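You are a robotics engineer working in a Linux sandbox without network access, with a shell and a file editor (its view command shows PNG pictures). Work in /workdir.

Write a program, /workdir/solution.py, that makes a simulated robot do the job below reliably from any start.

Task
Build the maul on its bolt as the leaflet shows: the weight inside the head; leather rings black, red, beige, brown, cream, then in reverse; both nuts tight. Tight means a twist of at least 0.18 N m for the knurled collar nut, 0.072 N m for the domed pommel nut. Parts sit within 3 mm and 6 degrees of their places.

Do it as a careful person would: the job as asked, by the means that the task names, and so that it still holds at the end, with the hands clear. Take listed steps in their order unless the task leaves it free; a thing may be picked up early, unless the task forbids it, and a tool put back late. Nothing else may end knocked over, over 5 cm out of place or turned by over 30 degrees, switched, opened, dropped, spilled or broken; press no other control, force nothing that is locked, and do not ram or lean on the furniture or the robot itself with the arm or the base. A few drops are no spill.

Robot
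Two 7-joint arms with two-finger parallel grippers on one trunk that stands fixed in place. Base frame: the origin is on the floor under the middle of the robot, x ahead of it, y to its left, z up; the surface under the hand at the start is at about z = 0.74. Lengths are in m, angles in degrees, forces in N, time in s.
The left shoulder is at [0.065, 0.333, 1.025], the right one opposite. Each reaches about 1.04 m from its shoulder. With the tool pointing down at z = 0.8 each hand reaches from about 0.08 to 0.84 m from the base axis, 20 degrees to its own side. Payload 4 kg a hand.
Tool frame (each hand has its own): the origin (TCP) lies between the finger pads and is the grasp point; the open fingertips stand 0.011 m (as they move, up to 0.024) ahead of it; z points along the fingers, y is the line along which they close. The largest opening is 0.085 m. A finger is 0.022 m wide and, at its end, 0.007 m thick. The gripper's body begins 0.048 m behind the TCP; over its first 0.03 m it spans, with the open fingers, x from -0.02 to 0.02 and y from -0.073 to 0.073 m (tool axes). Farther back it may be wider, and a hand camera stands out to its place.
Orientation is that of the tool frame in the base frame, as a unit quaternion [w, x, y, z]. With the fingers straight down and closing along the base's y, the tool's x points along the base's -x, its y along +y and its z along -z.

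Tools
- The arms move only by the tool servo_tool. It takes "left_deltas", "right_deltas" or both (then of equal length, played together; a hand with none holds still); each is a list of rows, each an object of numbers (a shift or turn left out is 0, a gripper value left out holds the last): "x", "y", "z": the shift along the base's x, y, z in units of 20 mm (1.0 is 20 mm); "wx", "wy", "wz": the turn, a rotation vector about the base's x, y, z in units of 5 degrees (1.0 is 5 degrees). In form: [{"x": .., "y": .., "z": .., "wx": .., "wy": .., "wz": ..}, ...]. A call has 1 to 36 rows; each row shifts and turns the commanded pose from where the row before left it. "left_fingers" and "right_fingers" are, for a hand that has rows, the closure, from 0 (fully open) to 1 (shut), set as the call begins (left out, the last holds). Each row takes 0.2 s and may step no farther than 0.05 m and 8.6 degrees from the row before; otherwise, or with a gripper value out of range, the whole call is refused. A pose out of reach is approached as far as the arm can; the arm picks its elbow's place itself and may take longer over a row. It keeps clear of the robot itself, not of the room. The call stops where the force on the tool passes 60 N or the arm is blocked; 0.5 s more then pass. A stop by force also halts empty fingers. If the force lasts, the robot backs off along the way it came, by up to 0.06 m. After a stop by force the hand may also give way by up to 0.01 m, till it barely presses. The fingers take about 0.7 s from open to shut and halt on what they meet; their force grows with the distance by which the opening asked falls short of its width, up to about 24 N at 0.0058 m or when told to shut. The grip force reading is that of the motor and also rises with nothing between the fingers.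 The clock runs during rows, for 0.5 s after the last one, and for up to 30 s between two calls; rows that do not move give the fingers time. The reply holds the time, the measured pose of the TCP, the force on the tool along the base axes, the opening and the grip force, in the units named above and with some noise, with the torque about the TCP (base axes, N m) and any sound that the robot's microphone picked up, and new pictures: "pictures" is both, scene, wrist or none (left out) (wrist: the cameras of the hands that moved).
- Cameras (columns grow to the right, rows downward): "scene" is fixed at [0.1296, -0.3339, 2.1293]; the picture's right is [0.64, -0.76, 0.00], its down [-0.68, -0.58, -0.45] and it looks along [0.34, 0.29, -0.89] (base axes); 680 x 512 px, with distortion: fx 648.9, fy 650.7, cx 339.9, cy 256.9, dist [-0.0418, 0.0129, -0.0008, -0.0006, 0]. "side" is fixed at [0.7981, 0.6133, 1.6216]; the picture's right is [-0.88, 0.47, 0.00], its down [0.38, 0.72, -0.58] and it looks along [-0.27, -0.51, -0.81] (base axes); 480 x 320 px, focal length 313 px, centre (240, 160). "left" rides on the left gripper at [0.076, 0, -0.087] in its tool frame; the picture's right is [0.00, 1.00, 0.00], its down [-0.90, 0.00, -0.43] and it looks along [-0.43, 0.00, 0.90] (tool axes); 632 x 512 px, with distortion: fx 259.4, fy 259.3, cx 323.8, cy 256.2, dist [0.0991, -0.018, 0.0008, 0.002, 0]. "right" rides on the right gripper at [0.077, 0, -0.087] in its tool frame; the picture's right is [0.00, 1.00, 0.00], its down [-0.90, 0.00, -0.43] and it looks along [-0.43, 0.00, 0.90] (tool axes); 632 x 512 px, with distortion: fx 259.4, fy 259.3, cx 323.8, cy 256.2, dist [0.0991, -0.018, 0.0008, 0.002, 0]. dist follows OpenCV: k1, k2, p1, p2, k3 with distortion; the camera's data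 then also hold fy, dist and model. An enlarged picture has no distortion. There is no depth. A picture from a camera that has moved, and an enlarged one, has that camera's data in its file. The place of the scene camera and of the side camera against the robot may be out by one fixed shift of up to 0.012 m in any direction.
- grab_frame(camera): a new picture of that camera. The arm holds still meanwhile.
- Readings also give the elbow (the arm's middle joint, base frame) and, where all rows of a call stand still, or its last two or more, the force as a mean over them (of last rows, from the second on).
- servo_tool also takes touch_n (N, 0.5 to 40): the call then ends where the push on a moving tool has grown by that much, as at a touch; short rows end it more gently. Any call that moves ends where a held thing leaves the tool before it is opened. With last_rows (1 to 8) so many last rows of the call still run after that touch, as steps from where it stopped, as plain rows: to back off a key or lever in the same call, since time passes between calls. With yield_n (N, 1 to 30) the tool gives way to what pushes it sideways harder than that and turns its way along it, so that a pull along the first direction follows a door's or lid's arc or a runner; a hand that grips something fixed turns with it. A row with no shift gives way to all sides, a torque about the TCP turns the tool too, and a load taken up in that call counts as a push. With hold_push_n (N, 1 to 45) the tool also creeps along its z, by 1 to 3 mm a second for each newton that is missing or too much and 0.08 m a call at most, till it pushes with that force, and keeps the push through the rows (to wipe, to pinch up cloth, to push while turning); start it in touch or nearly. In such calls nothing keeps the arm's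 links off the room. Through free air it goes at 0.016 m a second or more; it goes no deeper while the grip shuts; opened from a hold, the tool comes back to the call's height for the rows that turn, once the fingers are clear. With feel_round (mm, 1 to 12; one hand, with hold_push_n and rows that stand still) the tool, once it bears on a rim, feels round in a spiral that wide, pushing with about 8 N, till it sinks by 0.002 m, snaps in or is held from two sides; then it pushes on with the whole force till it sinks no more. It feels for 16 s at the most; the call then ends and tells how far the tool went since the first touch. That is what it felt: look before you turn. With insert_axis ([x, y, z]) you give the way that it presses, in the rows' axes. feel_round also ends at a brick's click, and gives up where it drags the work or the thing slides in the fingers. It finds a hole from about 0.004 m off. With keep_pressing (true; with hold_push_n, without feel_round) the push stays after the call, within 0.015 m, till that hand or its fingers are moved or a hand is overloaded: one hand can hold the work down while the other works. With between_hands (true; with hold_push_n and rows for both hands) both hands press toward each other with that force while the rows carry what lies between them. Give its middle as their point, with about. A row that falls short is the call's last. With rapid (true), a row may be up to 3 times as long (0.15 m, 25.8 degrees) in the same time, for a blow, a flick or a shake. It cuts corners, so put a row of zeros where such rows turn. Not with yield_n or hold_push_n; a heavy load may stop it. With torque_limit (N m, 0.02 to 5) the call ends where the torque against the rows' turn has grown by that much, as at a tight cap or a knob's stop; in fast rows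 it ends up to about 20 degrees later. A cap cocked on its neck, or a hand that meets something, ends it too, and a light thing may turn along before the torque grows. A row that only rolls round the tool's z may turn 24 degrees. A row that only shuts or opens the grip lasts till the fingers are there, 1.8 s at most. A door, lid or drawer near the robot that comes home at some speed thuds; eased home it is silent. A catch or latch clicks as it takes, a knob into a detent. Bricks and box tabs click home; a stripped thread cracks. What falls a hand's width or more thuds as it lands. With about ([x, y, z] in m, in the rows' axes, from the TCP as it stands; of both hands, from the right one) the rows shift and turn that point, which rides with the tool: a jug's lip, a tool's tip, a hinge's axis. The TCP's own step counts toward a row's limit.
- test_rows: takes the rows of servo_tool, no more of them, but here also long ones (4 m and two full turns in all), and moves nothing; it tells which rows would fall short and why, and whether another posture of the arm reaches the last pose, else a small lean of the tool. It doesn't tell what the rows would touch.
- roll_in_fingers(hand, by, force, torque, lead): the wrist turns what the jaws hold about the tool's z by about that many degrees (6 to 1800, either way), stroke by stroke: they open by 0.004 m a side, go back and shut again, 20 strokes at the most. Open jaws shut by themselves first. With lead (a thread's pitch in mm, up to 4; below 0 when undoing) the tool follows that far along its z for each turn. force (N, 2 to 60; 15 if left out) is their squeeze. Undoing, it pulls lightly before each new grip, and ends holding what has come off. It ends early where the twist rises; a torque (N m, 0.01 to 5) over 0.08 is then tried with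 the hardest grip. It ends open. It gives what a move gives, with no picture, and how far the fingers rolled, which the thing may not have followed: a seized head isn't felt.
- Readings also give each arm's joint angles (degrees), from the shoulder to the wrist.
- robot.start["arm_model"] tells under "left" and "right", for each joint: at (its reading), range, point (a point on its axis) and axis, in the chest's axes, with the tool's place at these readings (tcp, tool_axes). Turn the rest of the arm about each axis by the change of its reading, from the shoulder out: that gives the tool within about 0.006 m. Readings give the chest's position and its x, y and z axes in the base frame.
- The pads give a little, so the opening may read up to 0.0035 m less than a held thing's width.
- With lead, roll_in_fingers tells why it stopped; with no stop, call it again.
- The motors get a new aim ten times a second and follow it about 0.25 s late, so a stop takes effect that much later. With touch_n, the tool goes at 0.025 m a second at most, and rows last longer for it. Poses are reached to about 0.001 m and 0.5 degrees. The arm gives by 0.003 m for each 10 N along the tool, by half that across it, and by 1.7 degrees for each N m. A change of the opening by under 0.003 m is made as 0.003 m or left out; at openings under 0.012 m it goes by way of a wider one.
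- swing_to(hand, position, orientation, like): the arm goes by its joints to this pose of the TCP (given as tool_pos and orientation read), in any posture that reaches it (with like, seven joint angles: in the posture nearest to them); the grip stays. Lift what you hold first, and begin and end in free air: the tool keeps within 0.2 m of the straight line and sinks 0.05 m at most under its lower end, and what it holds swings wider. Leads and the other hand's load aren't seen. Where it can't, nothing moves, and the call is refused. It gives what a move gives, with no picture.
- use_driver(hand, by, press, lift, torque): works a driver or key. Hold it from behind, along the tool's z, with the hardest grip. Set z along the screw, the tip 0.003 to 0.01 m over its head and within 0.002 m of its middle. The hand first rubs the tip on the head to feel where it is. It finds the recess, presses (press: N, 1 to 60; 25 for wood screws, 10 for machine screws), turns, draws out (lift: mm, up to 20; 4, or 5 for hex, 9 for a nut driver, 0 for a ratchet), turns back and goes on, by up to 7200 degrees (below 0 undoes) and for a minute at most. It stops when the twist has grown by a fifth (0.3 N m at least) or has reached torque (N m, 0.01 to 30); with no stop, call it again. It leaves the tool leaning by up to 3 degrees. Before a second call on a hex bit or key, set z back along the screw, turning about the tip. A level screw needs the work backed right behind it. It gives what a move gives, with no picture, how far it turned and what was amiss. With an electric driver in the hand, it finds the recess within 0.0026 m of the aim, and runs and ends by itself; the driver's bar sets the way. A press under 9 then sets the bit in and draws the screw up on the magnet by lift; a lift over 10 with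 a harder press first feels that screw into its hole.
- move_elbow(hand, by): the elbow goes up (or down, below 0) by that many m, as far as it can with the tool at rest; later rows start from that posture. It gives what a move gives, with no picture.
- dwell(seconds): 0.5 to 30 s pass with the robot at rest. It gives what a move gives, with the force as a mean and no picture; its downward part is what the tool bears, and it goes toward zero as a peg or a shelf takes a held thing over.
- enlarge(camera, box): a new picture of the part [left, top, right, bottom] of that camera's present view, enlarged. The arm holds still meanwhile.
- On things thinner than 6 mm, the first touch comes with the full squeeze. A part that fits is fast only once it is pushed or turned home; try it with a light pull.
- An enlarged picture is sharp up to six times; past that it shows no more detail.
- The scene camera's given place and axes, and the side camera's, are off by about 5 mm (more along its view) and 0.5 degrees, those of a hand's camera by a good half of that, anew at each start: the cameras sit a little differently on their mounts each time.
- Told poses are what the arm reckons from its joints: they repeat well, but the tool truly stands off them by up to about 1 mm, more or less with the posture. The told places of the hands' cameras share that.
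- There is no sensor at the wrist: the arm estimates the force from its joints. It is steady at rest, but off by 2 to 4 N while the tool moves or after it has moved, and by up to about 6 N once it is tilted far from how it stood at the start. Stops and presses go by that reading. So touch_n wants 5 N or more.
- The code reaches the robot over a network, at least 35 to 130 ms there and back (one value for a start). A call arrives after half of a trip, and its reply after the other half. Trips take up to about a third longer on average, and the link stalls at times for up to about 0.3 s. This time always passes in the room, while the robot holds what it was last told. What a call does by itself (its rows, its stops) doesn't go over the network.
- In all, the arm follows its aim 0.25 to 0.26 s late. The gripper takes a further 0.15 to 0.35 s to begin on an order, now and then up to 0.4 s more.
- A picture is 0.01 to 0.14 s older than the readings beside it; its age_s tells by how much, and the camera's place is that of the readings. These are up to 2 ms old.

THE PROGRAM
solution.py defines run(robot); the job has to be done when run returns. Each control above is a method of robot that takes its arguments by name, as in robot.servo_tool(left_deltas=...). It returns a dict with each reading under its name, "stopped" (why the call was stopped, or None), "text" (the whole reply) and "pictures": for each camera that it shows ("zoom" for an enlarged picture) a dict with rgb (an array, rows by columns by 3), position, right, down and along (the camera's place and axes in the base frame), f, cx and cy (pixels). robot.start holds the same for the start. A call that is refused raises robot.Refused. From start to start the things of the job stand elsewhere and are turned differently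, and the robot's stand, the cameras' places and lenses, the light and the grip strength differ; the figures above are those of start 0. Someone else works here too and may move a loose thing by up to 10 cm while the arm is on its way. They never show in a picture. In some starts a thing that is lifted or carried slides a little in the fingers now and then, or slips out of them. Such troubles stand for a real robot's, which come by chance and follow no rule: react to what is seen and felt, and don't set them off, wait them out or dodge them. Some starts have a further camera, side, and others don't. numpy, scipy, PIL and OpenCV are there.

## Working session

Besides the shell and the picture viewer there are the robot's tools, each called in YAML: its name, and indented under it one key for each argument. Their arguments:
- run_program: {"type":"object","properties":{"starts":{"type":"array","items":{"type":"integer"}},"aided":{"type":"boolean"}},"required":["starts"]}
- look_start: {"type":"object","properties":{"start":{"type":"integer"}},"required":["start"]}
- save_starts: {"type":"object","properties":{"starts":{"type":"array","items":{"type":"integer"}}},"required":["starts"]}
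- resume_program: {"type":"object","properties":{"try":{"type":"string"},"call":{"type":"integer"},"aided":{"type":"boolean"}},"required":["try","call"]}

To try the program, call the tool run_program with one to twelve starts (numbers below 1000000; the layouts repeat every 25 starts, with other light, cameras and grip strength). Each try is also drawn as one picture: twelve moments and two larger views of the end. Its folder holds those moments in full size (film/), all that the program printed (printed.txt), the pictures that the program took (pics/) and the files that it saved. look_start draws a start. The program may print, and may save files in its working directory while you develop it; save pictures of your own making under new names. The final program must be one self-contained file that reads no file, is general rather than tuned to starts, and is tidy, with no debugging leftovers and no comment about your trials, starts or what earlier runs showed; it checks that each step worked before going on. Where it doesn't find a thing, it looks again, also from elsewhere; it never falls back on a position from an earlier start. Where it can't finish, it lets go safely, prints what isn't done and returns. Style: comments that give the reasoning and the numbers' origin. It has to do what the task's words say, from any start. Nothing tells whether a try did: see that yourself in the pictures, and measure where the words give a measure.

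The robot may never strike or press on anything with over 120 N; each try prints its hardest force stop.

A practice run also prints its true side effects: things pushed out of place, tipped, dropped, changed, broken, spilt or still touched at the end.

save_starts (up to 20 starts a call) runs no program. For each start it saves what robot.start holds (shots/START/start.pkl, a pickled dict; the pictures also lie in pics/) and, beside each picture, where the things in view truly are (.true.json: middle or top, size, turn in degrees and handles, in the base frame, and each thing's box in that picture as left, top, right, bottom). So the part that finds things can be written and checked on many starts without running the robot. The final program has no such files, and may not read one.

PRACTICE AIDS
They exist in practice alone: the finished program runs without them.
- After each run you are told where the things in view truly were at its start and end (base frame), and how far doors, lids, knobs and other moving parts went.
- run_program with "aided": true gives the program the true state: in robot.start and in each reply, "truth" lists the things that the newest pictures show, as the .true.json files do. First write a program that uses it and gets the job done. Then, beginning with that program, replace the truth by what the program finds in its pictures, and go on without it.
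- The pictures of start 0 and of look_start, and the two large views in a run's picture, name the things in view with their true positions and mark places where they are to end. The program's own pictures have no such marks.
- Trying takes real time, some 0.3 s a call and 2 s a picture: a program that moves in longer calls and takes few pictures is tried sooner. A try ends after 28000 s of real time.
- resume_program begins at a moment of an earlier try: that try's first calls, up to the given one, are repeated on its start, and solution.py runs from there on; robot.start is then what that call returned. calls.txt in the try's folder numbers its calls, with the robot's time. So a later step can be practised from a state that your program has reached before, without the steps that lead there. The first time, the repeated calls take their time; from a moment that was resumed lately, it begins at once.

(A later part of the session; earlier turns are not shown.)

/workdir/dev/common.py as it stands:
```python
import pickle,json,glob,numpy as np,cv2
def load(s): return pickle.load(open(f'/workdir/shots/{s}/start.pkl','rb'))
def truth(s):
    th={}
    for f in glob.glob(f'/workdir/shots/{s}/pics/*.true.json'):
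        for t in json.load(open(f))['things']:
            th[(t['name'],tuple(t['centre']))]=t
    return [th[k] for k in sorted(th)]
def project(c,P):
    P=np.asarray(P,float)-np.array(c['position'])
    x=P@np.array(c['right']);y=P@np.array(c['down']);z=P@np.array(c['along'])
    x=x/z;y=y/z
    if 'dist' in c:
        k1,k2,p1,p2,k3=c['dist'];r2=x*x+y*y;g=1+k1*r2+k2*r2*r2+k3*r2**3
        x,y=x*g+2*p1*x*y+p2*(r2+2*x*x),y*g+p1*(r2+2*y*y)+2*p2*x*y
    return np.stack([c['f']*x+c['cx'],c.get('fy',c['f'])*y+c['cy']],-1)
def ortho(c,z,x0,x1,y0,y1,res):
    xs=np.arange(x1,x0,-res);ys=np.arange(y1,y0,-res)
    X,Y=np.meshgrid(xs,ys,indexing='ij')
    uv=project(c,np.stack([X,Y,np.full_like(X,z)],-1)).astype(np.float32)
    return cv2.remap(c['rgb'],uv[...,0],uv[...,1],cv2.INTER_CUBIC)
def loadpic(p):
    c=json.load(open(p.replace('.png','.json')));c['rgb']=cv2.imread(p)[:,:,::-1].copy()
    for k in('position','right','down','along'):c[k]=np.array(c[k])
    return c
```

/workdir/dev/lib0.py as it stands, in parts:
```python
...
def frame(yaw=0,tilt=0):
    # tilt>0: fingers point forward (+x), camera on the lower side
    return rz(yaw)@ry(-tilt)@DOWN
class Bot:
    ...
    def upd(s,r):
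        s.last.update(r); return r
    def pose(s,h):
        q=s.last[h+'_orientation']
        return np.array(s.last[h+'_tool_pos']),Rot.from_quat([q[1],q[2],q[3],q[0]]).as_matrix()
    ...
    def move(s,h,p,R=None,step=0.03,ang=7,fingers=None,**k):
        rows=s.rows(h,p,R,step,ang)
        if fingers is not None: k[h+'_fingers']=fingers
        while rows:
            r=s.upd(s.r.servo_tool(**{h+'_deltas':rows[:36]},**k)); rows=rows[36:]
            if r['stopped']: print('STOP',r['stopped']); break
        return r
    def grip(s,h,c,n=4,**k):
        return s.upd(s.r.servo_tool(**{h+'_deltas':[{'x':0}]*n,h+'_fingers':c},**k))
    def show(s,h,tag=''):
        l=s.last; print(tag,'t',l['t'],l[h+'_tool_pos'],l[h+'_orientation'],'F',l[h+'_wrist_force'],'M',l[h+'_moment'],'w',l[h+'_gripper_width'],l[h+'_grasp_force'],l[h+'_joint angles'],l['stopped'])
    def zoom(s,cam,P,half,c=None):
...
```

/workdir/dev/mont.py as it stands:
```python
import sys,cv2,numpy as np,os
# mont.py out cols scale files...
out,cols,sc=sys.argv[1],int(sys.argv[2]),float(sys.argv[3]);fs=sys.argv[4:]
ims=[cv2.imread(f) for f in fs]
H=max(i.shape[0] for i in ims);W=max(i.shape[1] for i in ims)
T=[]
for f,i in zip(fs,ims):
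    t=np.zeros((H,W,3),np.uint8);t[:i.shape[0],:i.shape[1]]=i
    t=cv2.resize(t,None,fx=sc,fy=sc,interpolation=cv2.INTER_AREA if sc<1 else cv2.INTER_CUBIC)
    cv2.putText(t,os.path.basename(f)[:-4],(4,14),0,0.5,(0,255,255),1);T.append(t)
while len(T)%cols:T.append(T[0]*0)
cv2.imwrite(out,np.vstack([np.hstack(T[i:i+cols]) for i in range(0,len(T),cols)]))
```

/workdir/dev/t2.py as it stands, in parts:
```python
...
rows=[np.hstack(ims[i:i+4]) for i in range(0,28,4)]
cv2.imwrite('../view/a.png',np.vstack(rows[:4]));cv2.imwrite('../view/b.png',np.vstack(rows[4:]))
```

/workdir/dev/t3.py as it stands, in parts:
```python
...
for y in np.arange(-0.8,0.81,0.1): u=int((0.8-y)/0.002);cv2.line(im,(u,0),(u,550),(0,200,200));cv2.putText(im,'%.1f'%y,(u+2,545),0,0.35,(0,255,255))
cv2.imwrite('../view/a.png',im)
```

View /workdir/view/a.png

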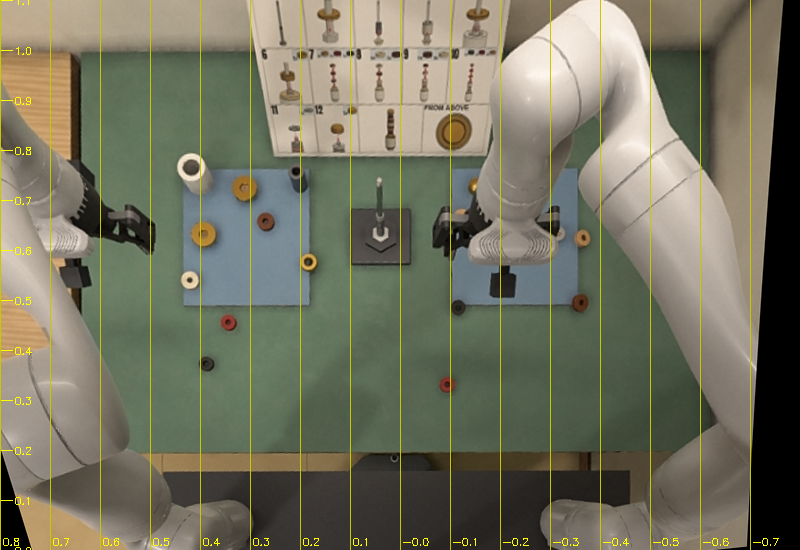

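```bash
cd /workdir/dev; cat >> lib0.py <<'E'
def lean(az,th):
    a,t=np.radians([az,th]); h=np.array([np.cos(a),np.sin(a),0]); u=np.array([0,0,1.])
    z=np.sin(t)*h-np.cos(t)*u; x=np.cos(t)*h+np.sin(t)*u
    return np.stack([x,np.cross(z,x),z],1)
def quat(R):
    x=Rot.from_matrix(R).as_quat(); return [float(v) for v in(x[3],x[0],x[1],x[2])]
class Kin:
    def __init__(s,start,h):
        m=start['arm_model'][h]; C=np.array(start['chest axes']).T; o=np.array(start['chest position'])
        s.at=np.array(m['at']); s.lo,s.hi=np.array(m['range']).T
        s.pt=np.array(m['point'])@C.T+o; s.ax=np.array(m['axis'])@C.T; s.ax/=np.linalg.norm(s.ax,axis=1)[:,None]
        s.tcp=C@m['tcp']+o; s.R=C@np.array(m['tool_axes']).T; s.side=1 if h=='left' else -1
    def fk(s,q):
        R=np.eye(3);t=np.zeros(3);P=[];A=[]
        for p,a,d in zip(s.pt,s.ax,np.radians(q-s.at)):
            P.append(R@p+t);A.append(R@a)
            Q=cv2.Rodrigues(a*d)[0]; t=t+R@(p-Q@p); R=R@Q
        return R@s.tcp+t,R@s.R,np.array(P),np.array(A)
    def step(s,q,p,R,bias=None):
        t,Q,P,A=s.fk(q); e=np.r_[p-t,0.3*cv2.Rodrigues(R@Q.T)[0].ravel()]
        J=np.vstack([np.cross(A,t-P).T,0.3*A.T]); Ji=J.T@np.linalg.inv(J@J.T+1e-4*np.eye(6))
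        d=np.degrees(Ji@e)
        if bias is not None: d+=(np.eye(7)-Ji@J)@bias
        return q+d*min(1,20/max(1e-9,abs(d).max())),np.linalg.norm(e)
    def ik(s,p,R):
        w=p-0.31*R[:,2]-s.pt[1]; q=np.array([-s.side*np.degrees(np.arctan2(w[1],w[0])),25,0,85,0,50,0.])
        for i in range(60):
            q,e=s.step(q,p,R,np.array([0,0,-0.3*q[2],0,0,0,0])); q=np.clip(q,s.lo+3,s.hi-3)
            if e<2e-4 and i>8: break
        return q,e
    def follow(s,q,p,R):
        p0,R0=s.fk(q)[:2]; w=cv2.Rodrigues(R@R0.T)[0].ravel()
        for f in np.linspace(0,1,31)[1:]:
            for _ in range(2): q,e=s.step(q,p0+f*(p-p0),cv2.Rodrigues(w*f)[0]@R0)
        return q,e
def swing(b,h,p,R):
    q,e=Kin(b.r.start,h).ik(np.array(p),R); print('ik',np.round(q),e)
    return b.upd(b.r.swing_to(hand=h,position=[float(v) for v in p],orientation=quat(R),like=[float(v) for v in q]))
E
cat > t4.py <<'E'
from common import *; from lib0 import *
np.set_printoptions(suppress=True,precision=3,linewidth=150)
d=load(1);k=Kin(d,'left');r=Kin(d,'right')
q=np.array([37.0, 28.6, -1.0, 97.5, 0.4, 53.7, 141.8]);print(k.fk(q)[:2])
print(k.follow(q,np.array([0.42,0.05,0.9]),frame(90,0)),'true [51.9, 29.2, 20.9, 98.2, -12.4, 54.9, 63.8]')
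print(r.follow(np.array(d['right_joint angles']),np.array([0.625+.03,-0.315,0.868]),frame(0,0)))
for h,K in(('L',k),('R',r)):
  for p,az,th in[((0.45,0.3*K.side,1.05),0,25),((0.625,0.03,0.98),-30*K.side,35),((0.725,-0.07,0.98),-30*K.side,35),((0.625,0.03,0.78),-30*K.side,55),((0.33,0.1*K.side,0.76),-30*K.side,35),((0.33,0.37*K.side,0.76),0,35),((0.33,0.37*K.side,0.76),-90*K.side,35),((0.815,0.275*K.side,0.79),0,55),((0.625,0.03,0.85),20*K.side,55),((0.625,0.03,0.85),-80*K.side,55),((0.40,0.1*K.side,0.95),-90*K.side,65)]:
    q,e=K.ik(np.array(p),lean(az,th));P=K.fk(q)[2];print(h,p,az,th,np.round(q),round(e,4),'elbow',P[3],'wrist',P[5])
E
python3 t4.py
```

```text
(array([0.42 , 0.049, 0.9  ]), array([[-1.   , -0.001,  0.001],
       [-0.001,  1.   , -0.004],
       [-0.001, -0.004, -1.   ]]))
(array([ 52.775,  29.411,  22.225,  97.953, -13.075,  55.206,  64.353]), np.float64(3.648620652559322e-05)) true [51.9, 29.2, 20.9, 98.2, -12.4, 54.9, 63.8]
(array([ -8.103,  49.283, -19.912,  66.772,  16.34 ,  66.573, 168.176]), np.float64(0.00019889971694501588))
L (0.45, 0.3, 1.05) 0 25 [  7.  -4.   1. 116.   4.  44.  -9.] 0.0 elbow [0.029 0.339 1.444] wrist [0.319 0.3   1.331]
L (0.625, 0.03, 0.98) -30 35 [26. 28. -1. 94. -3. 24.  5.] 0.0 elbow [0.237 0.249 1.398] wrist [0.471 0.119 1.234]
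L (0.725, -0.07, 0.98) -30 35 [31. 45.  1. 62.  0. 39. -1.] 0.0 elbow [0.316 0.18  1.323] wrist [0.571 0.019 1.234]
L (0.625, 0.03, 0.78) -30 55 [ 25.  55.  -2. 117.   3. -47.   1.] 0.0 elbow [0.373 0.19  1.269] wrist [0.406 0.157 0.958]
L (0.33, 0.1, 0.76) -30 35 [ 49.  45.  -1. 142. -15. -56.  -8.] 0.1668 elbow [0.258 0.11  1.324] wrist [0.225 0.13  1.012]
L (0.33, 0.37, 0.76) 0 35 [-28.  29.  -4. 142.  14. -63.  15.] 0.4087 elbow [0.239 0.43  1.392] wrist [0.29  0.435 1.082]
L (0.33, 0.37, 0.76) -90 35 [-53.  47. -19. 126. -25.  34. 151.] 0.0002 elbow [0.241 0.576 1.314] wrist [0.33  0.548 1.014]
L (0.815, 0.275, 0.79) 0 55 [ 10.  58.   6.  94.  -6. -27.  -3.] 0.0 elbow [0.414 0.275 1.245] wrist [0.561 0.275 0.968]
L (0.625, 0.03, 0.85) 20 55 [  54.   51.    8.   94.   79.   46. -136.] 0.0002 elbow [0.256 0.065 1.286] wrist [ 0.387 -0.057  1.028]
L (0.625, 0.03, 0.85) -80 55 [  0.  53.  -9.  90. -73.  48. 133.] 0.0002 elbow [0.397 0.335 1.277] wrist [0.581 0.28  1.028]
L (0.4, 0.1, 0.95) -90 65 [-16.  34. -10. 126. -71.  65. 157.] 0.0002 elbow [0.285 0.399 1.373] wrist [0.4   0.381 1.081]
R (0.45, -0.3, 1.05) 0 25 [  7.  -4.   1. 116.   4.  44.  -9.] 0.0 elbow [ 0.029 -0.339  1.444] wrist [ 0.319 -0.3    1.33 ]
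R (0.625, 0.03, 0.98) 30 35 [34. 31.  1. 88.  3. 26. -5.] 0.0 elbow [ 0.243 -0.213  1.385] wrist [ 0.471 -0.059  1.233]
R (0.725, -0.07, 0.98) 30 35 [17. 37. -3. 77. -9. 32. 17.] 0.0 elbow [ 0.304 -0.263  1.361] wrist [ 0.571 -0.159  1.233]
R (0.625, 0.03, 0.78) 30 55 [ 36.  55.   3. 112.  -3. -42.  -2.] 0.0 elbow [ 0.344 -0.132  1.264] wrist [ 0.406 -0.097  0.957]
R (0.33, -0.1, 0.76) 30 35 [ 49.  45.  -1. 142. -15. -56.  -8.] 0.1669 elbow [ 0.258 -0.11   1.323] wrist [ 0.225 -0.131  1.011]
R (0.33, -0.37, 0.76) 0 35 [-28.  29.  -4. 142.  14. -63.  15.] 0.4084 elbow [ 0.24  -0.431  1.391] wrist [ 0.29  -0.435  1.081]
R (0.33, -0.37, 0.76) 90 35 [-53.  47. -19. 126. -25.  34. 151.] 0.0002 elbow [ 0.241 -0.576  1.314] wrist [ 0.33  -0.548  1.014]
R (0.815, -0.275, 0.79) 0 55 [ 10.  58.   6.  94.  -6. -27.  -3.] 0.0 elbow [ 0.414 -0.275  1.245] wrist [ 0.561 -0.275  0.967]
R (0.625, 0.03, 0.85) -20 55 [  59.   55.    9.   84.   69.   49. -127.] 0.0002 elbow [ 0.244 -0.036  1.263] wrist [0.387 0.117 1.028]
R (0.625, 0.03, 0.85) 80 55 [  7.  54.  -9.  88. -76.  45. 130.] 0.0002 elbow [ 0.398 -0.295  1.272] wrist [ 0.581 -0.22   1.027]
R (0.4, -0.1, 0.95) 90 65 [-16.  34. -10. 126. -71.  65. 156.] 0.0002 elbow [ 0.285 -0.399  1.373] wrist [ 0.4   -0.381  1.081]
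```

```bash
cd /workdir; cat > dev/e2.py <<'E'
def run(robot):
    b=Bot(robot)
    swing(b,'right',[0.45,-0.4,1.05],lean(0,25)); b.show('right')
    C=robot.start['pictures']['scene']['position']; p=np.array([0.45,-0.05,1.15])
    y=C-(p+[0,0.05,0]); y/=np.linalg.norm(y); z=np.array([0,-1.,0]); z-=y*(z@y); z/=np.linalg.norm(z)
    R=np.stack([np.cross(y,z),y,z],1)
    r=b.upd(robot.swing_to(hand='left',position=list(p),orientation=quat(R))); b.show('left')
    log=[]
    def shot(half,back):
        P,Q=b.pose('left'); log.append((P,Q,b.last['left_gripper_width'],b.zoom('scene',P-back*Q[:,2],half)))
    b.grip('left',0.65); shot(0.16,0.08); shot(0.07,0.01)
    for sg in(1,-1):
        R2=np.stack([sg*y,np.cross(z,sg*y),z],1)
        b.upd(robot.swing_to(hand='left',position=list(p),orientation=quat(R2))); b.show('left')
        shot(0.16,0.08)
        if sg==-1:
            for c in(0,0.3,0.5,0.65,1): b.grip('left',c,pictures='wrist'); shot(0.09,0.02)
    pickle.dump(log,open('log.pkl','wb'))
E
cat dev/lib0.py dev/e2.py > solution.py
```

```text
(no output)
```

run_program:
  starts: [1]

```text
start 1: the program ran to its end; ended at 48 s after 19 calls; force stops 0; side effects: none; picture: runs/007_start1/film.png
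truly, at the start (base frame, m): brass head plate middle [0.625, 0.375, 0.759], turned -90.0 degrees; nylon head middle [0.734, 0.385, 0.774], turned -5.0 degrees; brass head plate middle [0.715, 0.295, 0.759], turned -90.0 degrees; steel weight middle [0.726, 0.188, 0.774], turned -1.0 degrees; black leather ring middle [0.484, -0.122, 0.751], turned -131.0 degrees; red leather ring middle [0.457, 0.331, 0.745], turned -33.0 degrees; beige leather ring middle [0.659, -0.129, 0.753], turned -95.0 degrees; brown leather ring middle [0.652, 0.255, 0.753], turned -137.0 degrees; cream leather ring middle [0.646, -0.253, 0.753], turned -41.0 degrees; cream leather ring middle [0.537, 0.403, 0.753], turned -61.0 degrees; brown leather ring middle [0.492, -0.362, 0.751], turned 125.0 degrees; beige leather ring middle [0.619, -0.367, 0.751], turned -148.0 degrees; red leather ring middle [0.333, -0.101, 0.745], turned -67.0 degrees; black leather ring middle [0.375, 0.375, 0.745], turned -39.0 degrees; butt washer middle [0.625, -0.315, 0.758], turned -90.0 degrees; knurled collar nut middle [0.571, 0.171, 0.754], turned -89.0 degrees
truly, at the end (base frame, m): brass head plate middle [0.625, 0.375, 0.759], turned -90.0 degrees; nylon head middle [0.734, 0.385, 0.774], turned -5.0 degrees; brass head plate middle [0.715, 0.295, 0.759], turned -90.0 degrees; steel weight middle [0.726, 0.188, 0.774], turned -1.0 degrees; black leather ring middle [0.484, -0.122, 0.751], turned -131.0 degrees; red leather ring middle [0.457, 0.331, 0.745], turned -33.0 degrees; beige leather ring middle [0.659, -0.129, 0.753], turned -95.0 degrees; brown leather ring middle [0.652, 0.255, 0.753], turned -137.0 degrees; cream leather ring middle [0.646, -0.253, 0.753], turned -41.0 degrees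; cream leather ring middle [0.537, 0.403, 0.753], turned -61.0 degrees; brown leather ring middle [0.492, -0.362, 0.751], turned 125.0 degrees; beige leather ring middle [0.619, -0.367, 0.751], turned -148.0 degrees; red leather ring middle [0.333, -0.101, 0.745], turned -67.0 degrees; black leather ring middle [0.375, 0.375, 0.745], turned -39.0 degrees; butt washer middle [0.625, -0.315, 0.758], turned -90.0 degrees; knurled collar nut middle [0.571, 0.171, 0.754], turned -89.0 degrees
ik [-17.  -3.  -2. 115.  -9.  45.  21.] 3.937156523922755e-06
 t 6.9 [0.45, -0.4001, 1.0503] [0.002, 0.976, -0.001, 0.216] F [-0.3, 1.1, 0.5] M [-0.11, 0.04, -0.27] w 0.0851 0.1 [-11.2, -3.5, 3.7, 114.8, -8.2, 44.7, 19.4] None
 t 19.4 [0.4503, -0.0496, 1.1495] [0.704, 0.681, -0.147, 0.141] F [-0.3, 1.2, 2.2] M [0.43, 0.14, 0.18] w 0.0851 0.1 [1.6, 30.7, -11.6, 112.3, -96.1, 80.2, 77.2] None
 t 26.9 [0.4498, -0.0498, 1.1499] [0.398, 0.377, -0.584, 0.598] F [-1.1, 1.8, 0.8] M [0.19, 0.0, 0.23] w 0.0297 0.1 [-29.9, 48.7, -64.2, 111.4, -81.0, 45.1, 167.0] None
 t 36.8 [0.45, -0.0499, 1.1497] [0.599, 0.585, 0.378, -0.394] F [-0.9, 2.1, 2.4] M [0.5, 0.06, 0.22] w 0.0297 0.0 [-18.0, 36.7, -40.8, 112.0, -90.0, 63.5, -11.1] None
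```

```bash
cd /workdir/dev; cat > t5.py <<'E'
from common import *
log=pickle.load(open('../runs/007_start1/log.pkl','rb'))
def rect(e,ax,res=0.0003,a0=-0.125,a1=0.125,z0=-0.2,z1=0.04):
    P,Q,w,c=e
    A,Z=np.meshgrid(np.arange(a0,a1,res),np.arange(z0,z1,res))
    uv=project(c,P+A[...,None]*Q[:,ax]+Z[...,None]*Q[:,2]).astype(np.float32)
    im=cv2.remap(c['rgb'],uv[...,0],uv[...,1],cv2.INTER_CUBIC)[:,:,::-1]
    im=(255*(im/255.)**0.55).astype(np.uint8).copy()
    for a in np.arange(-0.12,0.121,0.02):
        u=int(round((a-a0)/res));cv2.line(im,(u,0),(u,2000),(0,200,255));cv2.putText(im,'%d'%round(a*1000),(u+1,12),0,0.4,(0,0,255))
    for a in np.arange(-0.2,0.041,0.02):
        u=int(round((a-z0)/res));cv2.line(im,(0,u),(2000,u),(0,200,255));cv2.putText(im,'%d'%round(a*1000),(1,u-2),0,0.4,(0,0,255))
    return im
cv2.imwrite('../view/a.png',np.hstack([rect(log[0],0),rect(log[2],1)]))
cv2.imwrite('../view/b.png',np.vstack([np.hstack([rect(log[i],1,0.0003,-0.085,0.085,-0.09,0.04) for i in ii]) for ii in((4,5,6),(7,8,8))]))
print([l[2] for l in log])
E
python3 t5.py
```

```text
[0.0297, 0.0297, 0.0297, 0.0297, 0.0851, 0.0592, 0.0423, 0.029, 0.0]
```

View /workdir/view/a.png

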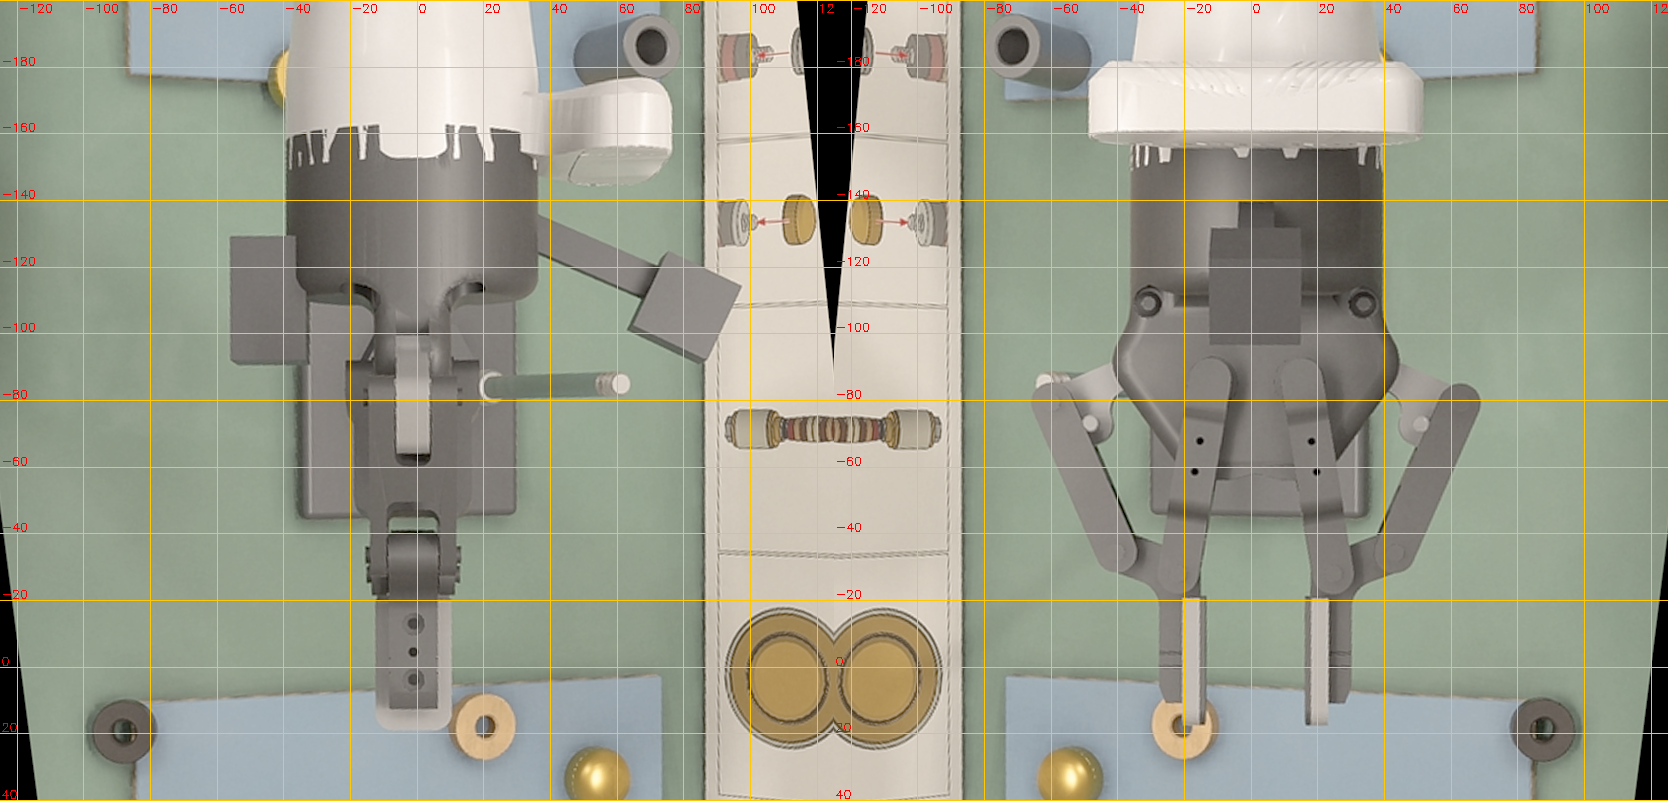

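View /workdir/view/b.png

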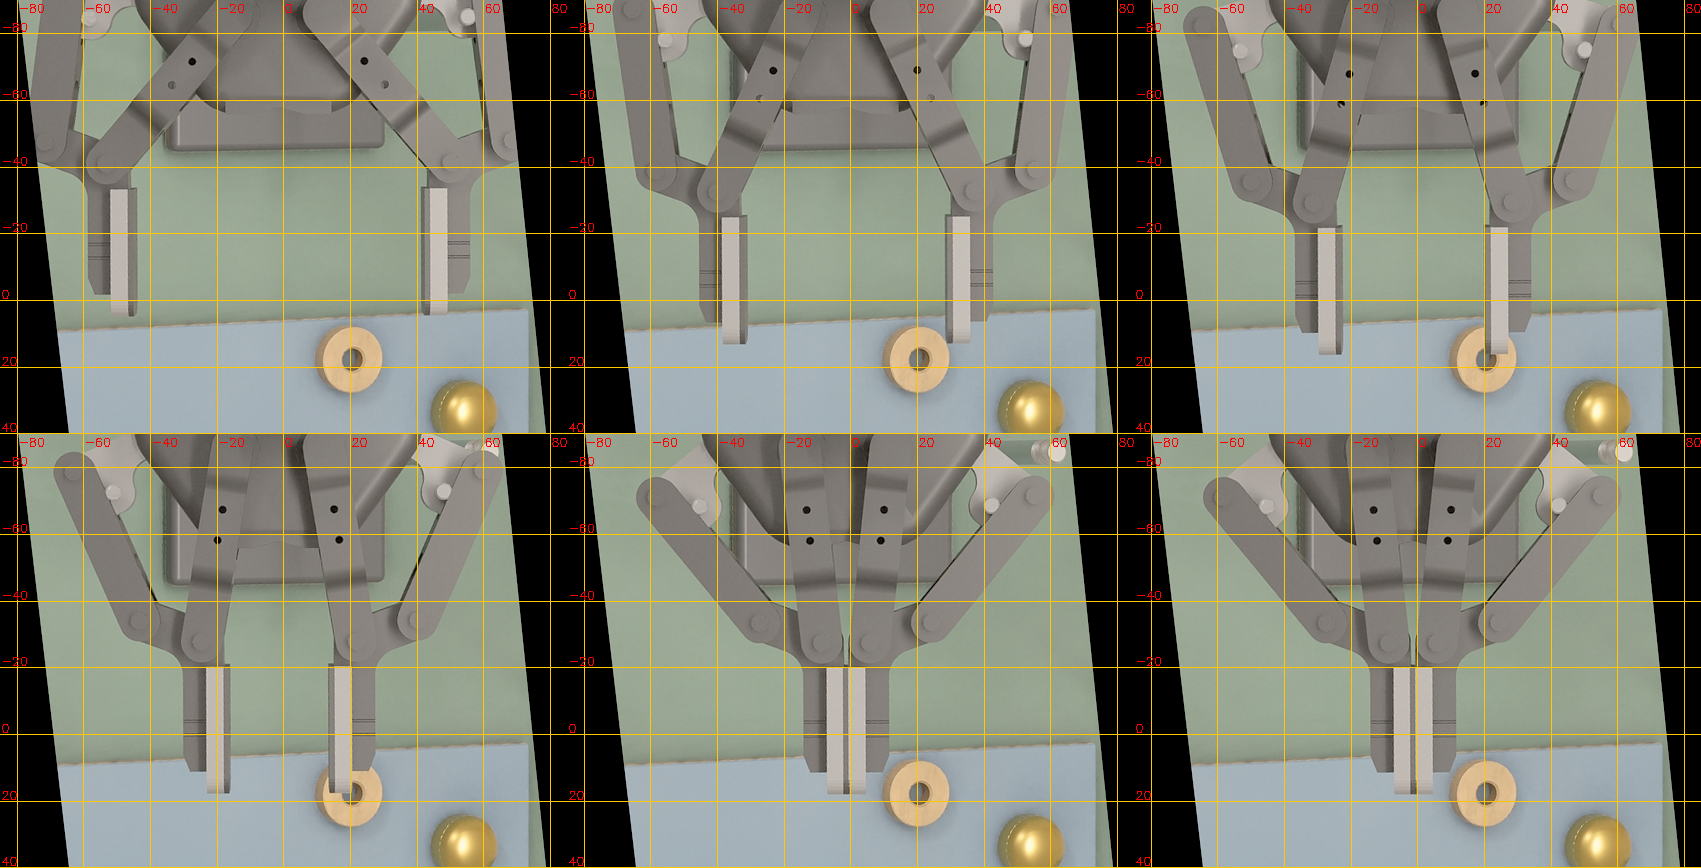

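```bash
cd /workdir/dev; cat > t6.py <<'E'
from common import *
ims=[]
for n,z0,z1 in(('005',0.925,0.975),('007',0.815,0.865),('008',0.755,0.805)):
    c=loadpic(f'../runs/005_start1/pics/{n}_zoom.png');res=0.0001
    Y,Z=np.meshgrid(np.arange(0.05,0.01,-res),np.arange(z1,z0,-res))
    uv=project(c,np.stack([Y*0+0.625,Y,Z],-1)).astype(np.float32)
    im=cv2.remap(c['rgb'],uv[...,0],uv[...,1],cv2.INTER_CUBIC)[:500,:400,::-1].copy()
    for z in np.arange(z0,z1,0.005):
        v=int(round((z1-z)/res));cv2.line(im,(0,v),(130,v),(0,0,255));cv2.putText(im,'%.3f'%z,(1,v-2),0,0.4,(0,0,255))
    for y in np.arange(0.015,0.05,0.005):
        u=int(round((0.05-y)/res));cv2.line(im,(u,0),(u,30),(0,0,255));cv2.putText(im,'%d'%round(y*1000),(u,40),0,0.4,(0,0,255))
    ims.append(im)
cv2.imwrite('../view/a.png',np.hstack(ims))
def tri(obs):
    A=np.zeros((3,3));b=np.zeros(3)
    for n,u,v in obs:
        c=loadpic(n);d=c['along']+c['right']*(u-c['cx'])/c['f']+c['down']*(v-c['cy'])/c['f'];d/=np.linalg.norm(d)
        M=np.eye(3)-np.outer(d,d);A+=M;b+=M@c['position']
    return np.linalg.solve(A,b)
P='../runs/005_start1/pics/'
print(tri([(P+'012_zoom.png',285/.9,(1197-922)/.9),(P+'014_zoom.png',(1421-1138)/.9,(1197-922)/.9),(P+'005_zoom.png',(847-569)/.9,295/.9)]))
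E
python3 t6.py
```

```text
[0.62430352 0.02838775 0.957299  ]
```

View /workdir/view/a.png

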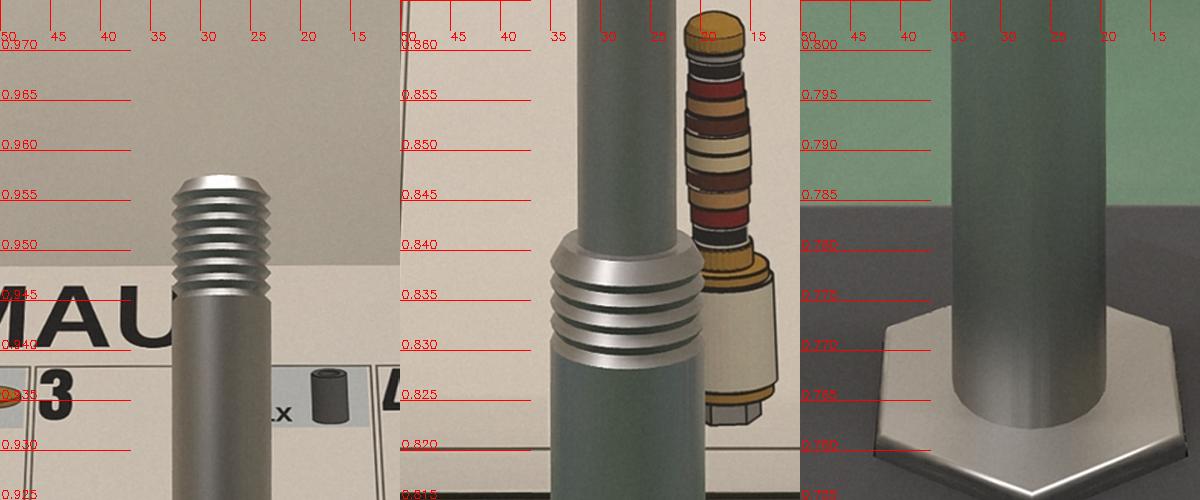

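```bash
cd /workdir; cat >> dev/lib0.py <<'E'
def tipz(w): return np.sqrt(0.057**2-(w/2-0.005)**2)-0.0325
UP=np.array([0,0,1.])
def hold_point(d,th,rise,u=0.001):
    t=np.radians(th); return np.array([-0.011,0,tipz(d)])+u*np.array([np.cos(t),0,np.sin(t)])+rise*np.array([np.sin(t),0,-np.cos(t)])
def closure(w): return float(np.clip(1-w/0.085,0,1))
def pick(b,h,P,d,az,th,rise):
    R=lean(az,th); g=hold_point(d,th,rise); P=np.array(P)
    swing(b,h,np.r_[(P-R@g)[:2],1.0],R)
    b.move(h,P-R@g+0.06*UP,R,fingers=closure(d+0.016),pictures='wrist'); b.zoom(h,P,0.045)
    b.move(h,P-R@g+0.01*UP,R,step=0.01); b.move(h,P-R@g,R,step=0.002,touch_n=8); b.show(h,'down')
    b.grip(h,1.0); b.show(h,'grip')
    b.move(h,P-R@g+0.03*UP,R,step=0.005); b.move(h,np.r_[(P-R@g)[:2],1.03],R); b.show(h,'up')
    return g
def near(b,name,P):
    return min([t for t in b.last['truth'] if t['name']==name],key=lambda t:np.linalg.norm(np.array(t['centre'])-P))
def thread(b,h,g,az,th,B,hh,zseat,name,d):
    R=lean(az,th); at=lambda z:np.r_[B,z]-R@g
    swing(b,h,at(0.957+hh+0.05),R)
    b.move(h,at(0.957+hh+0.005),R,step=0.01); b.move(h,at(0.957+hh+0.005),R,pictures='wrist'); b.zoom(h,np.r_[B,0.96],0.035); print(near(b,name,np.r_[B,0.96]))
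    b.move(h,at(0.957+hh-0.012),R,step=0.001,touch_n=10); b.show(h,'enter')
    if b.last['stopped']: raise SystemExit
    if zseat+hh<0.85:
        b.move(h,at(0.841+hh+0.004),R,step=0.005,touch_n=10); b.show(h,'shoulder')
        b.move(h,at(max(zseat,0.841+hh-0.008)),R,step=0.001,touch_n=10); b.show(h,'over')
    if not b.last['stopped']: b.move(h,at(zseat),R,step=0.005,touch_n=10); b.show(h,'seat')
    print(near(b,name,np.r_[B,zseat]))
def leave(b,h,d,name=None):
    b.grip(h,closure(d+0.016)); p,R=b.pose(h); f=R[:,2]*[1,1,0]; f/=np.linalg.norm(f)
    b.move(h,p-0.04*f+0.02*UP,R,step=0.01,pictures='wrist'); b.move(h,np.r_[(p-0.05*f)[:2],1.03],R)
    if name: print('left',near(b,name,p))
E
cat > dev/e3.py <<'E'
def run(robot):
    b=Bot(robot); B=np.array([0.625,0.030]); h='left'
    swing(b,'right',[0.45,-0.35,1.05],lean(0,25))
    g=pick(b,h,[0.625,0.375,0.759],0.048,0,50,0.007); thread(b,h,g,-30,50,B,0.003,0.774,'brass head plate',0.048); leave(b,h,0.048,'brass head plate')
    g=pick(b,h,[0.726,0.188,0.774],0.030,-10,50,0.004); thread(b,h,g,-30,50,B,0.026,0.800,'steel weight',0.03); leave(b,h,0.03,'steel weight')
    g=pick(b,h,[0.734,0.385,0.774],0.052,0,50,0.004); thread(b,h,g,-30,50,B,0.026,0.800,'nylon head',0.052); leave(b,h,0.052,'nylon head')
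    g=pick(b,h,[0.715,0.295,0.759],0.048,0,50,0.007); thread(b,h,g,-30,50,B,0.003,0.833,'brass head plate',0.048); leave(b,h,0.048,'brass head plate')
    g=pick(b,h,[0.571,0.171,0.754],0.032,-20,50,0.0045); thread(b,h,g,-30,50,B,0.006,0.846,'knurled collar nut',0.032)
    b.zoom(h,np.r_[B,0.846],0.035); print(g)
E
cat dev/lib0.py dev/e3.py > solution.py
```

```text
(no output)
```

run_program:
  starts: [1]
  aided: true

```text
start 1: the program ran to its end; ended at 195 s after 90 calls; force stops 0; side effects: maul bolt is still touched; picture: runs/008_start1/film.png
truly, at the start (base frame, m): brass head plate middle [0.625, 0.375, 0.759], turned -90.0 degrees; nylon head middle [0.734, 0.385, 0.774], turned -5.0 degrees; brass head plate middle [0.715, 0.295, 0.759], turned -90.0 degrees; steel weight middle [0.726, 0.188, 0.774], turned -1.0 degrees; black leather ring middle [0.484, -0.122, 0.751], turned -131.0 degrees; red leather ring middle [0.457, 0.331, 0.745], turned -33.0 degrees; beige leather ring middle [0.659, -0.129, 0.753], turned -95.0 degrees; brown leather ring middle [0.652, 0.255, 0.753], turned -137.0 degrees; cream leather ring middle [0.646, -0.253, 0.753], turned -41.0 degrees; cream leather ring middle [0.537, 0.403, 0.753], turned -61.0 degrees; brown leather ring middle [0.492, -0.362, 0.751], turned 125.0 degrees; beige leather ring middle [0.619, -0.367, 0.751], turned -148.0 degrees; red leather ring middle [0.333, -0.101, 0.745], turned -67.0 degrees; black leather ring middle [0.375, 0.375, 0.745], turned -39.0 degrees; butt washer middle [0.625, -0.315, 0.758], turned -90.0 degrees; knurled collar nut middle [0.571, 0.171, 0.754], turned -89.0 degrees
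truly, at the end (base frame, m): brass head plate middle [0.625, 0.03, 0.767], turned -121.0 degrees; nylon head middle [0.626, 0.03, 0.796], turned -36.0 degrees; brass head plate middle [0.625, 0.029, 0.825], turned -120.0 degrees; steel weight middle [0.626, 0.03, 0.796], turned -21.0 degrees; black leather ring middle [0.484, -0.122, 0.751], turned -131.0 degrees; red leather ring middle [0.457, 0.331, 0.745], turned -33.0 degrees; beige leather ring middle [0.659, -0.129, 0.753], turned -95.0 degrees; brown leather ring middle [0.652, 0.255, 0.753], turned -137.0 degrees; cream leather ring middle [0.646, -0.253, 0.753], turned -41.0 degrees; cream leather ring middle [0.537, 0.403, 0.753], turned -61.0 degrees; brown leather ring middle [0.492, -0.362, 0.751], turned 125.0 degrees; beige leather ring middle [0.619, -0.367, 0.751], turned -148.0 degrees; red leather ring middle [0.333, -0.101, 0.745], turned -67.0 degrees; black leather ring middle [0.375, 0.375, 0.745], turned -39.0 degrees; butt washer middle [0.625, -0.315, 0.758], turned -90.0 degrees; knurled collar nut middle [0.533, 0.188, 0.754], turned -163.0 degrees
ot_top_z': [0.963, 0.969]}
enter t 158.2 [0.6175, 0.0343, 0.9622] [0.106, 0.876, -0.234, 0.408] F [-1.3, 2.7, 1.3] M [0.02, 0.08, 0.05] w 0.0479 34.9 [21.5, 27.2, -7.1, 112.5, -4.9, -9.4, 8.7] None
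shoulder t 162.8 [0.6153, 0.0346, 0.8614] [0.108, 0.875, -0.238, 0.408] F [-2.2, 1.8, 1.1] M [0.05, -0.01, 0.11] w 0.0479 34.4 [20.7, 40.0, -8.3, 116.9, -2.5, -26.5, 8.6] None
over t 165.6 [0.6162, 0.0345, 0.8524] [0.11, 0.875, -0.232, 0.41] F [-2.2, 2.6, 1.8] M [0.03, 0.02, 0.05] w 0.0479 34.9 [20.7, 41.5, -8.3, 117.0, -2.7, -28.3, 8.3] None
seat t 166.4 [0.6162, 0.0353, 0.848] [0.11, 0.875, -0.232, 0.41] F [-2.1, 1.9, 1.2] M [0.11, 0.01, 0.13] w 0.0479 34.7 [20.6, 42.1, -8.4, 117.2, -2.4, -29.1, 8.2] None
{'name': 'brass head plate', 'centre': [0.625, 0.03, 0.834], 'size': [0.048, 0.048, 0.006], 'yaw': -119.0, 'tilt': 1, 'foot_top_z': [0.831, 0.837]}
left {'name': 'brass head plate', 'centre': [0.625, 0.029, 0.825], 'size': [0.048, 0.048, 0.006], 'yaw': -120.0, 'tilt': 0, 'foot_top_z': [0.822, 0.828]}
ik [  2.  12. -15. 128.   5.  -9.  -0.] 0.00015343713458122342
down t 179.9 [0.5598, 0.1754, 0.7736] [0.072, 0.893, -0.159, 0.414] F [-2.4, 1.8, 1.0] M [-0.04, -0.14, 0.01] w 0.0479 0.0 [9.6, 52.3, -6.6, 135.9, 1.7, -57.4, 7.3] None
grip t 181.9 [0.5599, 0.1752, 0.7738] [0.072, 0.893, -0.159, 0.414] F [-2.7, 2.2, 0.9] M [-0.08, -0.17, -0.02] w 0.0318 35.0 [9.7, 52.2, -6.6, 135.9, 1.5, -57.3, 7.3] None
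STOP stopped in row 6 (left hand): the held thing left the tool; the commanded pose is now the measured one
up t 185.4 [0.5596, 0.1749, 0.9608] [0.072, 0.893, -0.157, 0.416] F [-1.7, 2.5, 0.2] M [-0.15, -0.08, -0.09] w 0.0 25.2 [6.1, 17.4, -10.7, 131.2, 2.0, -18.1, 2.9] stopped in row 6 (left hand): the held thing left the tool; the commanded pose is now the measured one
ik [ 21.  20.  -7. 108.  -4.   3.   8.] 5.865092687648589e-05
{'name': 'knurled collar nut', 'centre': [0.533, 0.188, 0.754], 'size': [0.032, 0.032, 0.012], 'yaw': -163.0, 'tilt': 180, 'foot_top_z': [0.748, 0.76]}
STOP stopped in row 18 (left hand): the force on the tool changed by as much as was asked; the commanded pose now lies on the row's line, as far along as the tool got
enter t 194.5 [0.6148, 0.0355, 0.9791] [0.109, 0.873, -0.235, 0.414] F [-2.0, 1.3, 1.9] M [-0.08, -0.03, 0.16] w 0.0 24.9 [21.3, 25.1, -7.1, 112.6, -2.0, -8.2, 5.9] stopped in row 18 (left hand): the force on the tool changed by as much as was asked; the commanded pose now lies on the row's line, as far along as the tool got
```

```bash
cd /workdir; cat > dev/p.sh <<'E'
#!/bin/bash
# condensed printed.txt of the newest run (or the given one)
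d=${1:-$(ls -d /workdir/runs/* | tail -1)}
sed -e "s/'size': [^]]*], //; s/, 'foot_top_z.*//; s/; the commanded pose.*//; s/\[0\.[0-9]*, 0\.8[0-9]*, -\?0\.[0-9]*, 0\.[0-9]*\] F/F/" $d/printed.txt | grep -v '^ik'
E
chmod +x dev/p.sh; dev/p.sh | head -42 | cut -c1-150; cd runs/008_start1/pics;  python3 /workdir/dev/mont.py /workdir/view/a.png 4 0.65 $(ls *zoom.png)
```

```text
down t 21.9 [0.6147, 0.3747, 0.7736] [-0.002, 0.906, 0.002, 0.423] F [-2.8, 2.5, 0.2] M [-0.22, -0.34, -0.05] w 0.0644 0.0 [-17.1, 52.6, -12.1, 129.7,
grip t 23.7 [0.6147, 0.3746, 0.7739] [-0.001, 0.906, 0.001, 0.423] F [-3.0, 2.3, 0.1] M [-0.21, -0.35, -0.04] w 0.0479 34.5 [-17.1, 52.6, -12.1, 129.8
up t 27.9 [0.6145, 0.3753, 1.0312] [0.0, 0.907, -0.001, 0.42] F [-1.6, 3.7, -1.5] M [-0.37, -0.18, -0.3] w 0.0479 34.5 [-29.9, 13.3, -25.6, 118.7, 3.6
{'name': 'brass head plate', 'centre': [0.626, 0.03, 0.965], 'yaw': -120.0, 'tilt': 0
enter t 37.9 [0.6166, 0.0355, 0.9621] F [-2.1, 2.1, 1.6] M [0.01, -0.12, 0.06] w 0.0479 34.5 [20.2, 27.2, -8.4, 112.7, -3.5, -9.6, 7.8] None
shoulder t 42.6 [0.6166, 0.0359, 0.861] F [-2.5, 1.2, 0.6] M [0.05, -0.11, 0.27] w 0.0479 34.6 [21.4, 40.0, -7.5, 116.7, -3.2, -26.2, 8.3] None
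over t 46.0 [0.6166, 0.0337, 0.853] F [-2.7, 2.2, 0.8] M [0.16, -0.03, 0.22] w 0.0479 34.4 [20.4, 41.4, -8.5, 116.8, -1.9, -27.9, 7.9] None
seat t 49.2 [0.6167, 0.0347, 0.7886] F [-2.0, 1.8, 1.1] M [0.07, -0.03, 0.18] w 0.0479 34.5 [21.0, 50.6, -7.7, 116.6, -1.1, -36.5, 8.3] None
{'name': 'brass head plate', 'centre': [0.626, 0.03, 0.773], 'yaw': -120.0, 'tilt': 0
left {'name': 'brass head plate', 'centre': [0.625, 0.03, 0.767], 'yaw': -121.0, 'tilt': 0
down t 64.2 [0.7145, 0.1905, 0.7922] [0.038, 0.903, -0.078, 0.421] F [-3.4, 3.0, 0.5] M [-0.29, -0.4, -0.07] w 0.0458 0.0 [13.4, 51.3, 0.8, 109.4, -3.
grip t 66.2 [0.7144, 0.1904, 0.7922] [0.038, 0.903, -0.079, 0.421] F [-3.2, 3.2, 0.9] M [-0.32, -0.35, -0.13] w 0.0297 34.5 [13.5, 51.3, 0.8, 109.4, -
up t 70.2 [0.7138, 0.1903, 1.0309] [0.035, 0.903, -0.081, 0.42] F [-2.3, 3.1, -1.8] M [-0.31, -0.22, -0.29] w 0.0297 34.7 [18.5, 24.2, 7.5, 100.5, -5.
{'name': 'steel weight', 'centre': [0.625, 0.03, 0.99], 'yaw': -21.0, 'tilt': 0
enter t 78.5 [0.6146, 0.0357, 0.9889] F [-0.7, 1.7, -0.5] M [0.11, 0.08, 0.05] w 0.0297 34.7 [21.2, 24.0, -7.2, 111.0, -3.6, -4.5, 7.2] None
shoulder t 83.3 [0.6146, 0.0357, 0.8907] F [-2.0, 2.2, -1.3] M [0.01, -0.16, 0.13] w 0.0297 35.0 [19.5, 36.0, -10.0, 116.2, -5.5, -21.7, 11.1] None
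over t 86.5 [0.6151, 0.0357, 0.8795] F [-2.0, 2.5, -0.9] M [-0.13, -0.08, 0.13] w 0.0297 34.5 [18.1, 37.8, -11.2, 116.6, -3.8, -23.9, 10.7] None
seat t 89.5 [0.6148, 0.036, 0.8194] F [-1.7, 1.4, 0.0] M [-0.06, 0.11, 0.2] w 0.0297 34.3 [19.3, 46.5, -10.2, 117.7, -3.4, -34.1, 10.8] None
{'name': 'steel weight', 'centre': [0.625, 0.03, 0.801], 'yaw': -21.0, 'tilt': 0
left {'name': 'steel weight', 'centre': [0.626, 0.03, 0.796], 'yaw': -21.0, 'tilt': 0
down t 102.6 [0.7247, 0.3851, 0.7914] [-0.003, 0.907, -0.002, 0.422] F [-2.8, 3.1, 0.6] M [-0.29, -0.23, -0.26] w 0.0679 0.1 [-15.7, 52.3, -12.2, 109.
grip t 104.6 [0.7244, 0.3848, 0.7911] [-0.003, 0.907, -0.002, 0.421] F [-2.6, 3.1, 0.7] M [-0.3, -0.22, -0.26] w 0.0514 34.5 [-15.7, 52.4, -12.2, 109.
up t 108.8 [0.7236, 0.3848, 1.0305] [0.001, 0.906, 0.0, 0.423] F [-2.4, 2.4, -1.2] M [-0.16, -0.36, -0.25] w 0.0514 34.0 [-17.2, 25.0, -13.4, 100.4, -
{'name': 'nylon head', 'centre': [0.627, 0.031, 0.989], 'yaw': -35.0, 'tilt': 1
enter t 118.5 [0.6149, 0.033, 0.9876] F [-1.9, 2.0, 1.8] M [0.01, 0.11, 0.13] w 0.0514 34.7 [22.3, 24.2, -6.1, 110.8, -0.5, -4.6, 3.8] None
shoulder t 123.1 [0.6172, 0.035, 0.8877] F [-2.4, 1.3, 1.1] M [0.13, -0.04, 0.24] w 0.0514 34.6 [19.3, 36.7, -9.9, 115.8, -4.5, -21.9, 10.4] None
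over t 126.1 [0.6172, 0.035, 0.8771] F [-2.5, 2.7, 0.5] M [0.03, -0.19, 0.21] w 0.0514 34.6 [19.7, 38.2, -9.6, 116.4, -4.5, -24.4, 10.6] None
seat t 129.2 [0.6174, 0.0348, 0.8168] F [-1.9, 2.3, 2.1] M [0.11, 0.15, 0.02] w 0.0514 34.8 [19.9, 46.8, -9.4, 116.9, -3.2, -33.5, 10.5] None
{'name': 'nylon head', 'centre': [0.626, 0.03, 0.799], 'yaw': -35.0, 'tilt': 0
left {'name': 'nylon head', 'centre': [0.626, 0.03, 0.796], 'yaw': -36.0, 'tilt': 0
down t 141.9 [0.7048, 0.2957, 0.7731] [0.004, 0.907, 0.0, 0.421] F [-2.7, 2.2, -0.1] M [-0.1, -0.33, -0.09] w 0.0648 0.1 [4.8, 52.9, 0.7, 113.5, -4.4,
grip t 143.9 [0.7047, 0.2957, 0.7731] [0.004, 0.907, 0.001, 0.421] F [-2.8, 2.3, -0.3] M [-0.09, -0.36, -0.11] w 0.0479 34.5 [4.7, 52.9, 0.6, 113.5, -
up t 148.2 [0.7044, 0.295, 1.0295] [-0.001, 0.906, 0.002, 0.423] F [-1.6, 3.3, -1.2] M [-0.34, -0.19, -0.3] w 0.0479 34.4 [13.6, 21.8, 11.7, 105.1, -8
{'name': 'brass head plate', 'centre': [0.625, 0.029, 0.966], 'yaw': -119.0, 'tilt': 0
enter t 158.2 [0.6175, 0.0343, 0.9622] F [-1.3, 2.7, 1.3] M [0.02, 0.08, 0.05] w 0.0479 34.9 [21.5, 27.2, -7.1, 112.5, -4.9, -9.4, 8.7] None
shoulder t 162.8 [0.6153, 0.0346, 0.8614] F [-2.2, 1.8, 1.1] M [0.05, -0.01, 0.11] w 0.0479 34.4 [20.7, 40.0, -8.3, 116.9, -2.5, -26.5, 8.6] None
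over t 165.6 [0.6162, 0.0345, 0.8524] F [-2.2, 2.6, 1.8] M [0.03, 0.02, 0.05] w 0.0479 34.9 [20.7, 41.5, -8.3, 117.0, -2.7, -28.3, 8.3] None
seat t 166.4 [0.6162, 0.0353, 0.848] F [-2.1, 1.9, 1.2] M [0.11, 0.01, 0.13] w 0.0479 34.7 [20.6, 42.1, -8.4, 117.2, -2.4, -29.1, 8.2] None
{'name': 'brass head plate', 'centre': [0.625, 0.03, 0.834], 'yaw': -119.0, 'tilt': 1
left {'name': 'brass head plate', 'centre': [0.625, 0.029, 0.825], 'yaw': -120.0, 'tilt': 0
down t 179.9 [0.5598, 0.1754, 0.7736] F [-2.4, 1.8, 1.0] M [-0.04, -0.14, 0.01] w 0.0479 0.0 [9.6, 52.3, -6.6, 135.9, 1.7, -57.4, 7.3] None
grip t 181.9 [0.5599, 0.1752, 0.7738] F [-2.7, 2.2, 0.9] M [-0.08, -0.17, -0.02] w 0.0318 35.0 [9.7, 52.2, -6.6, 135.9, 1.5, -57.3, 7.3] None
```

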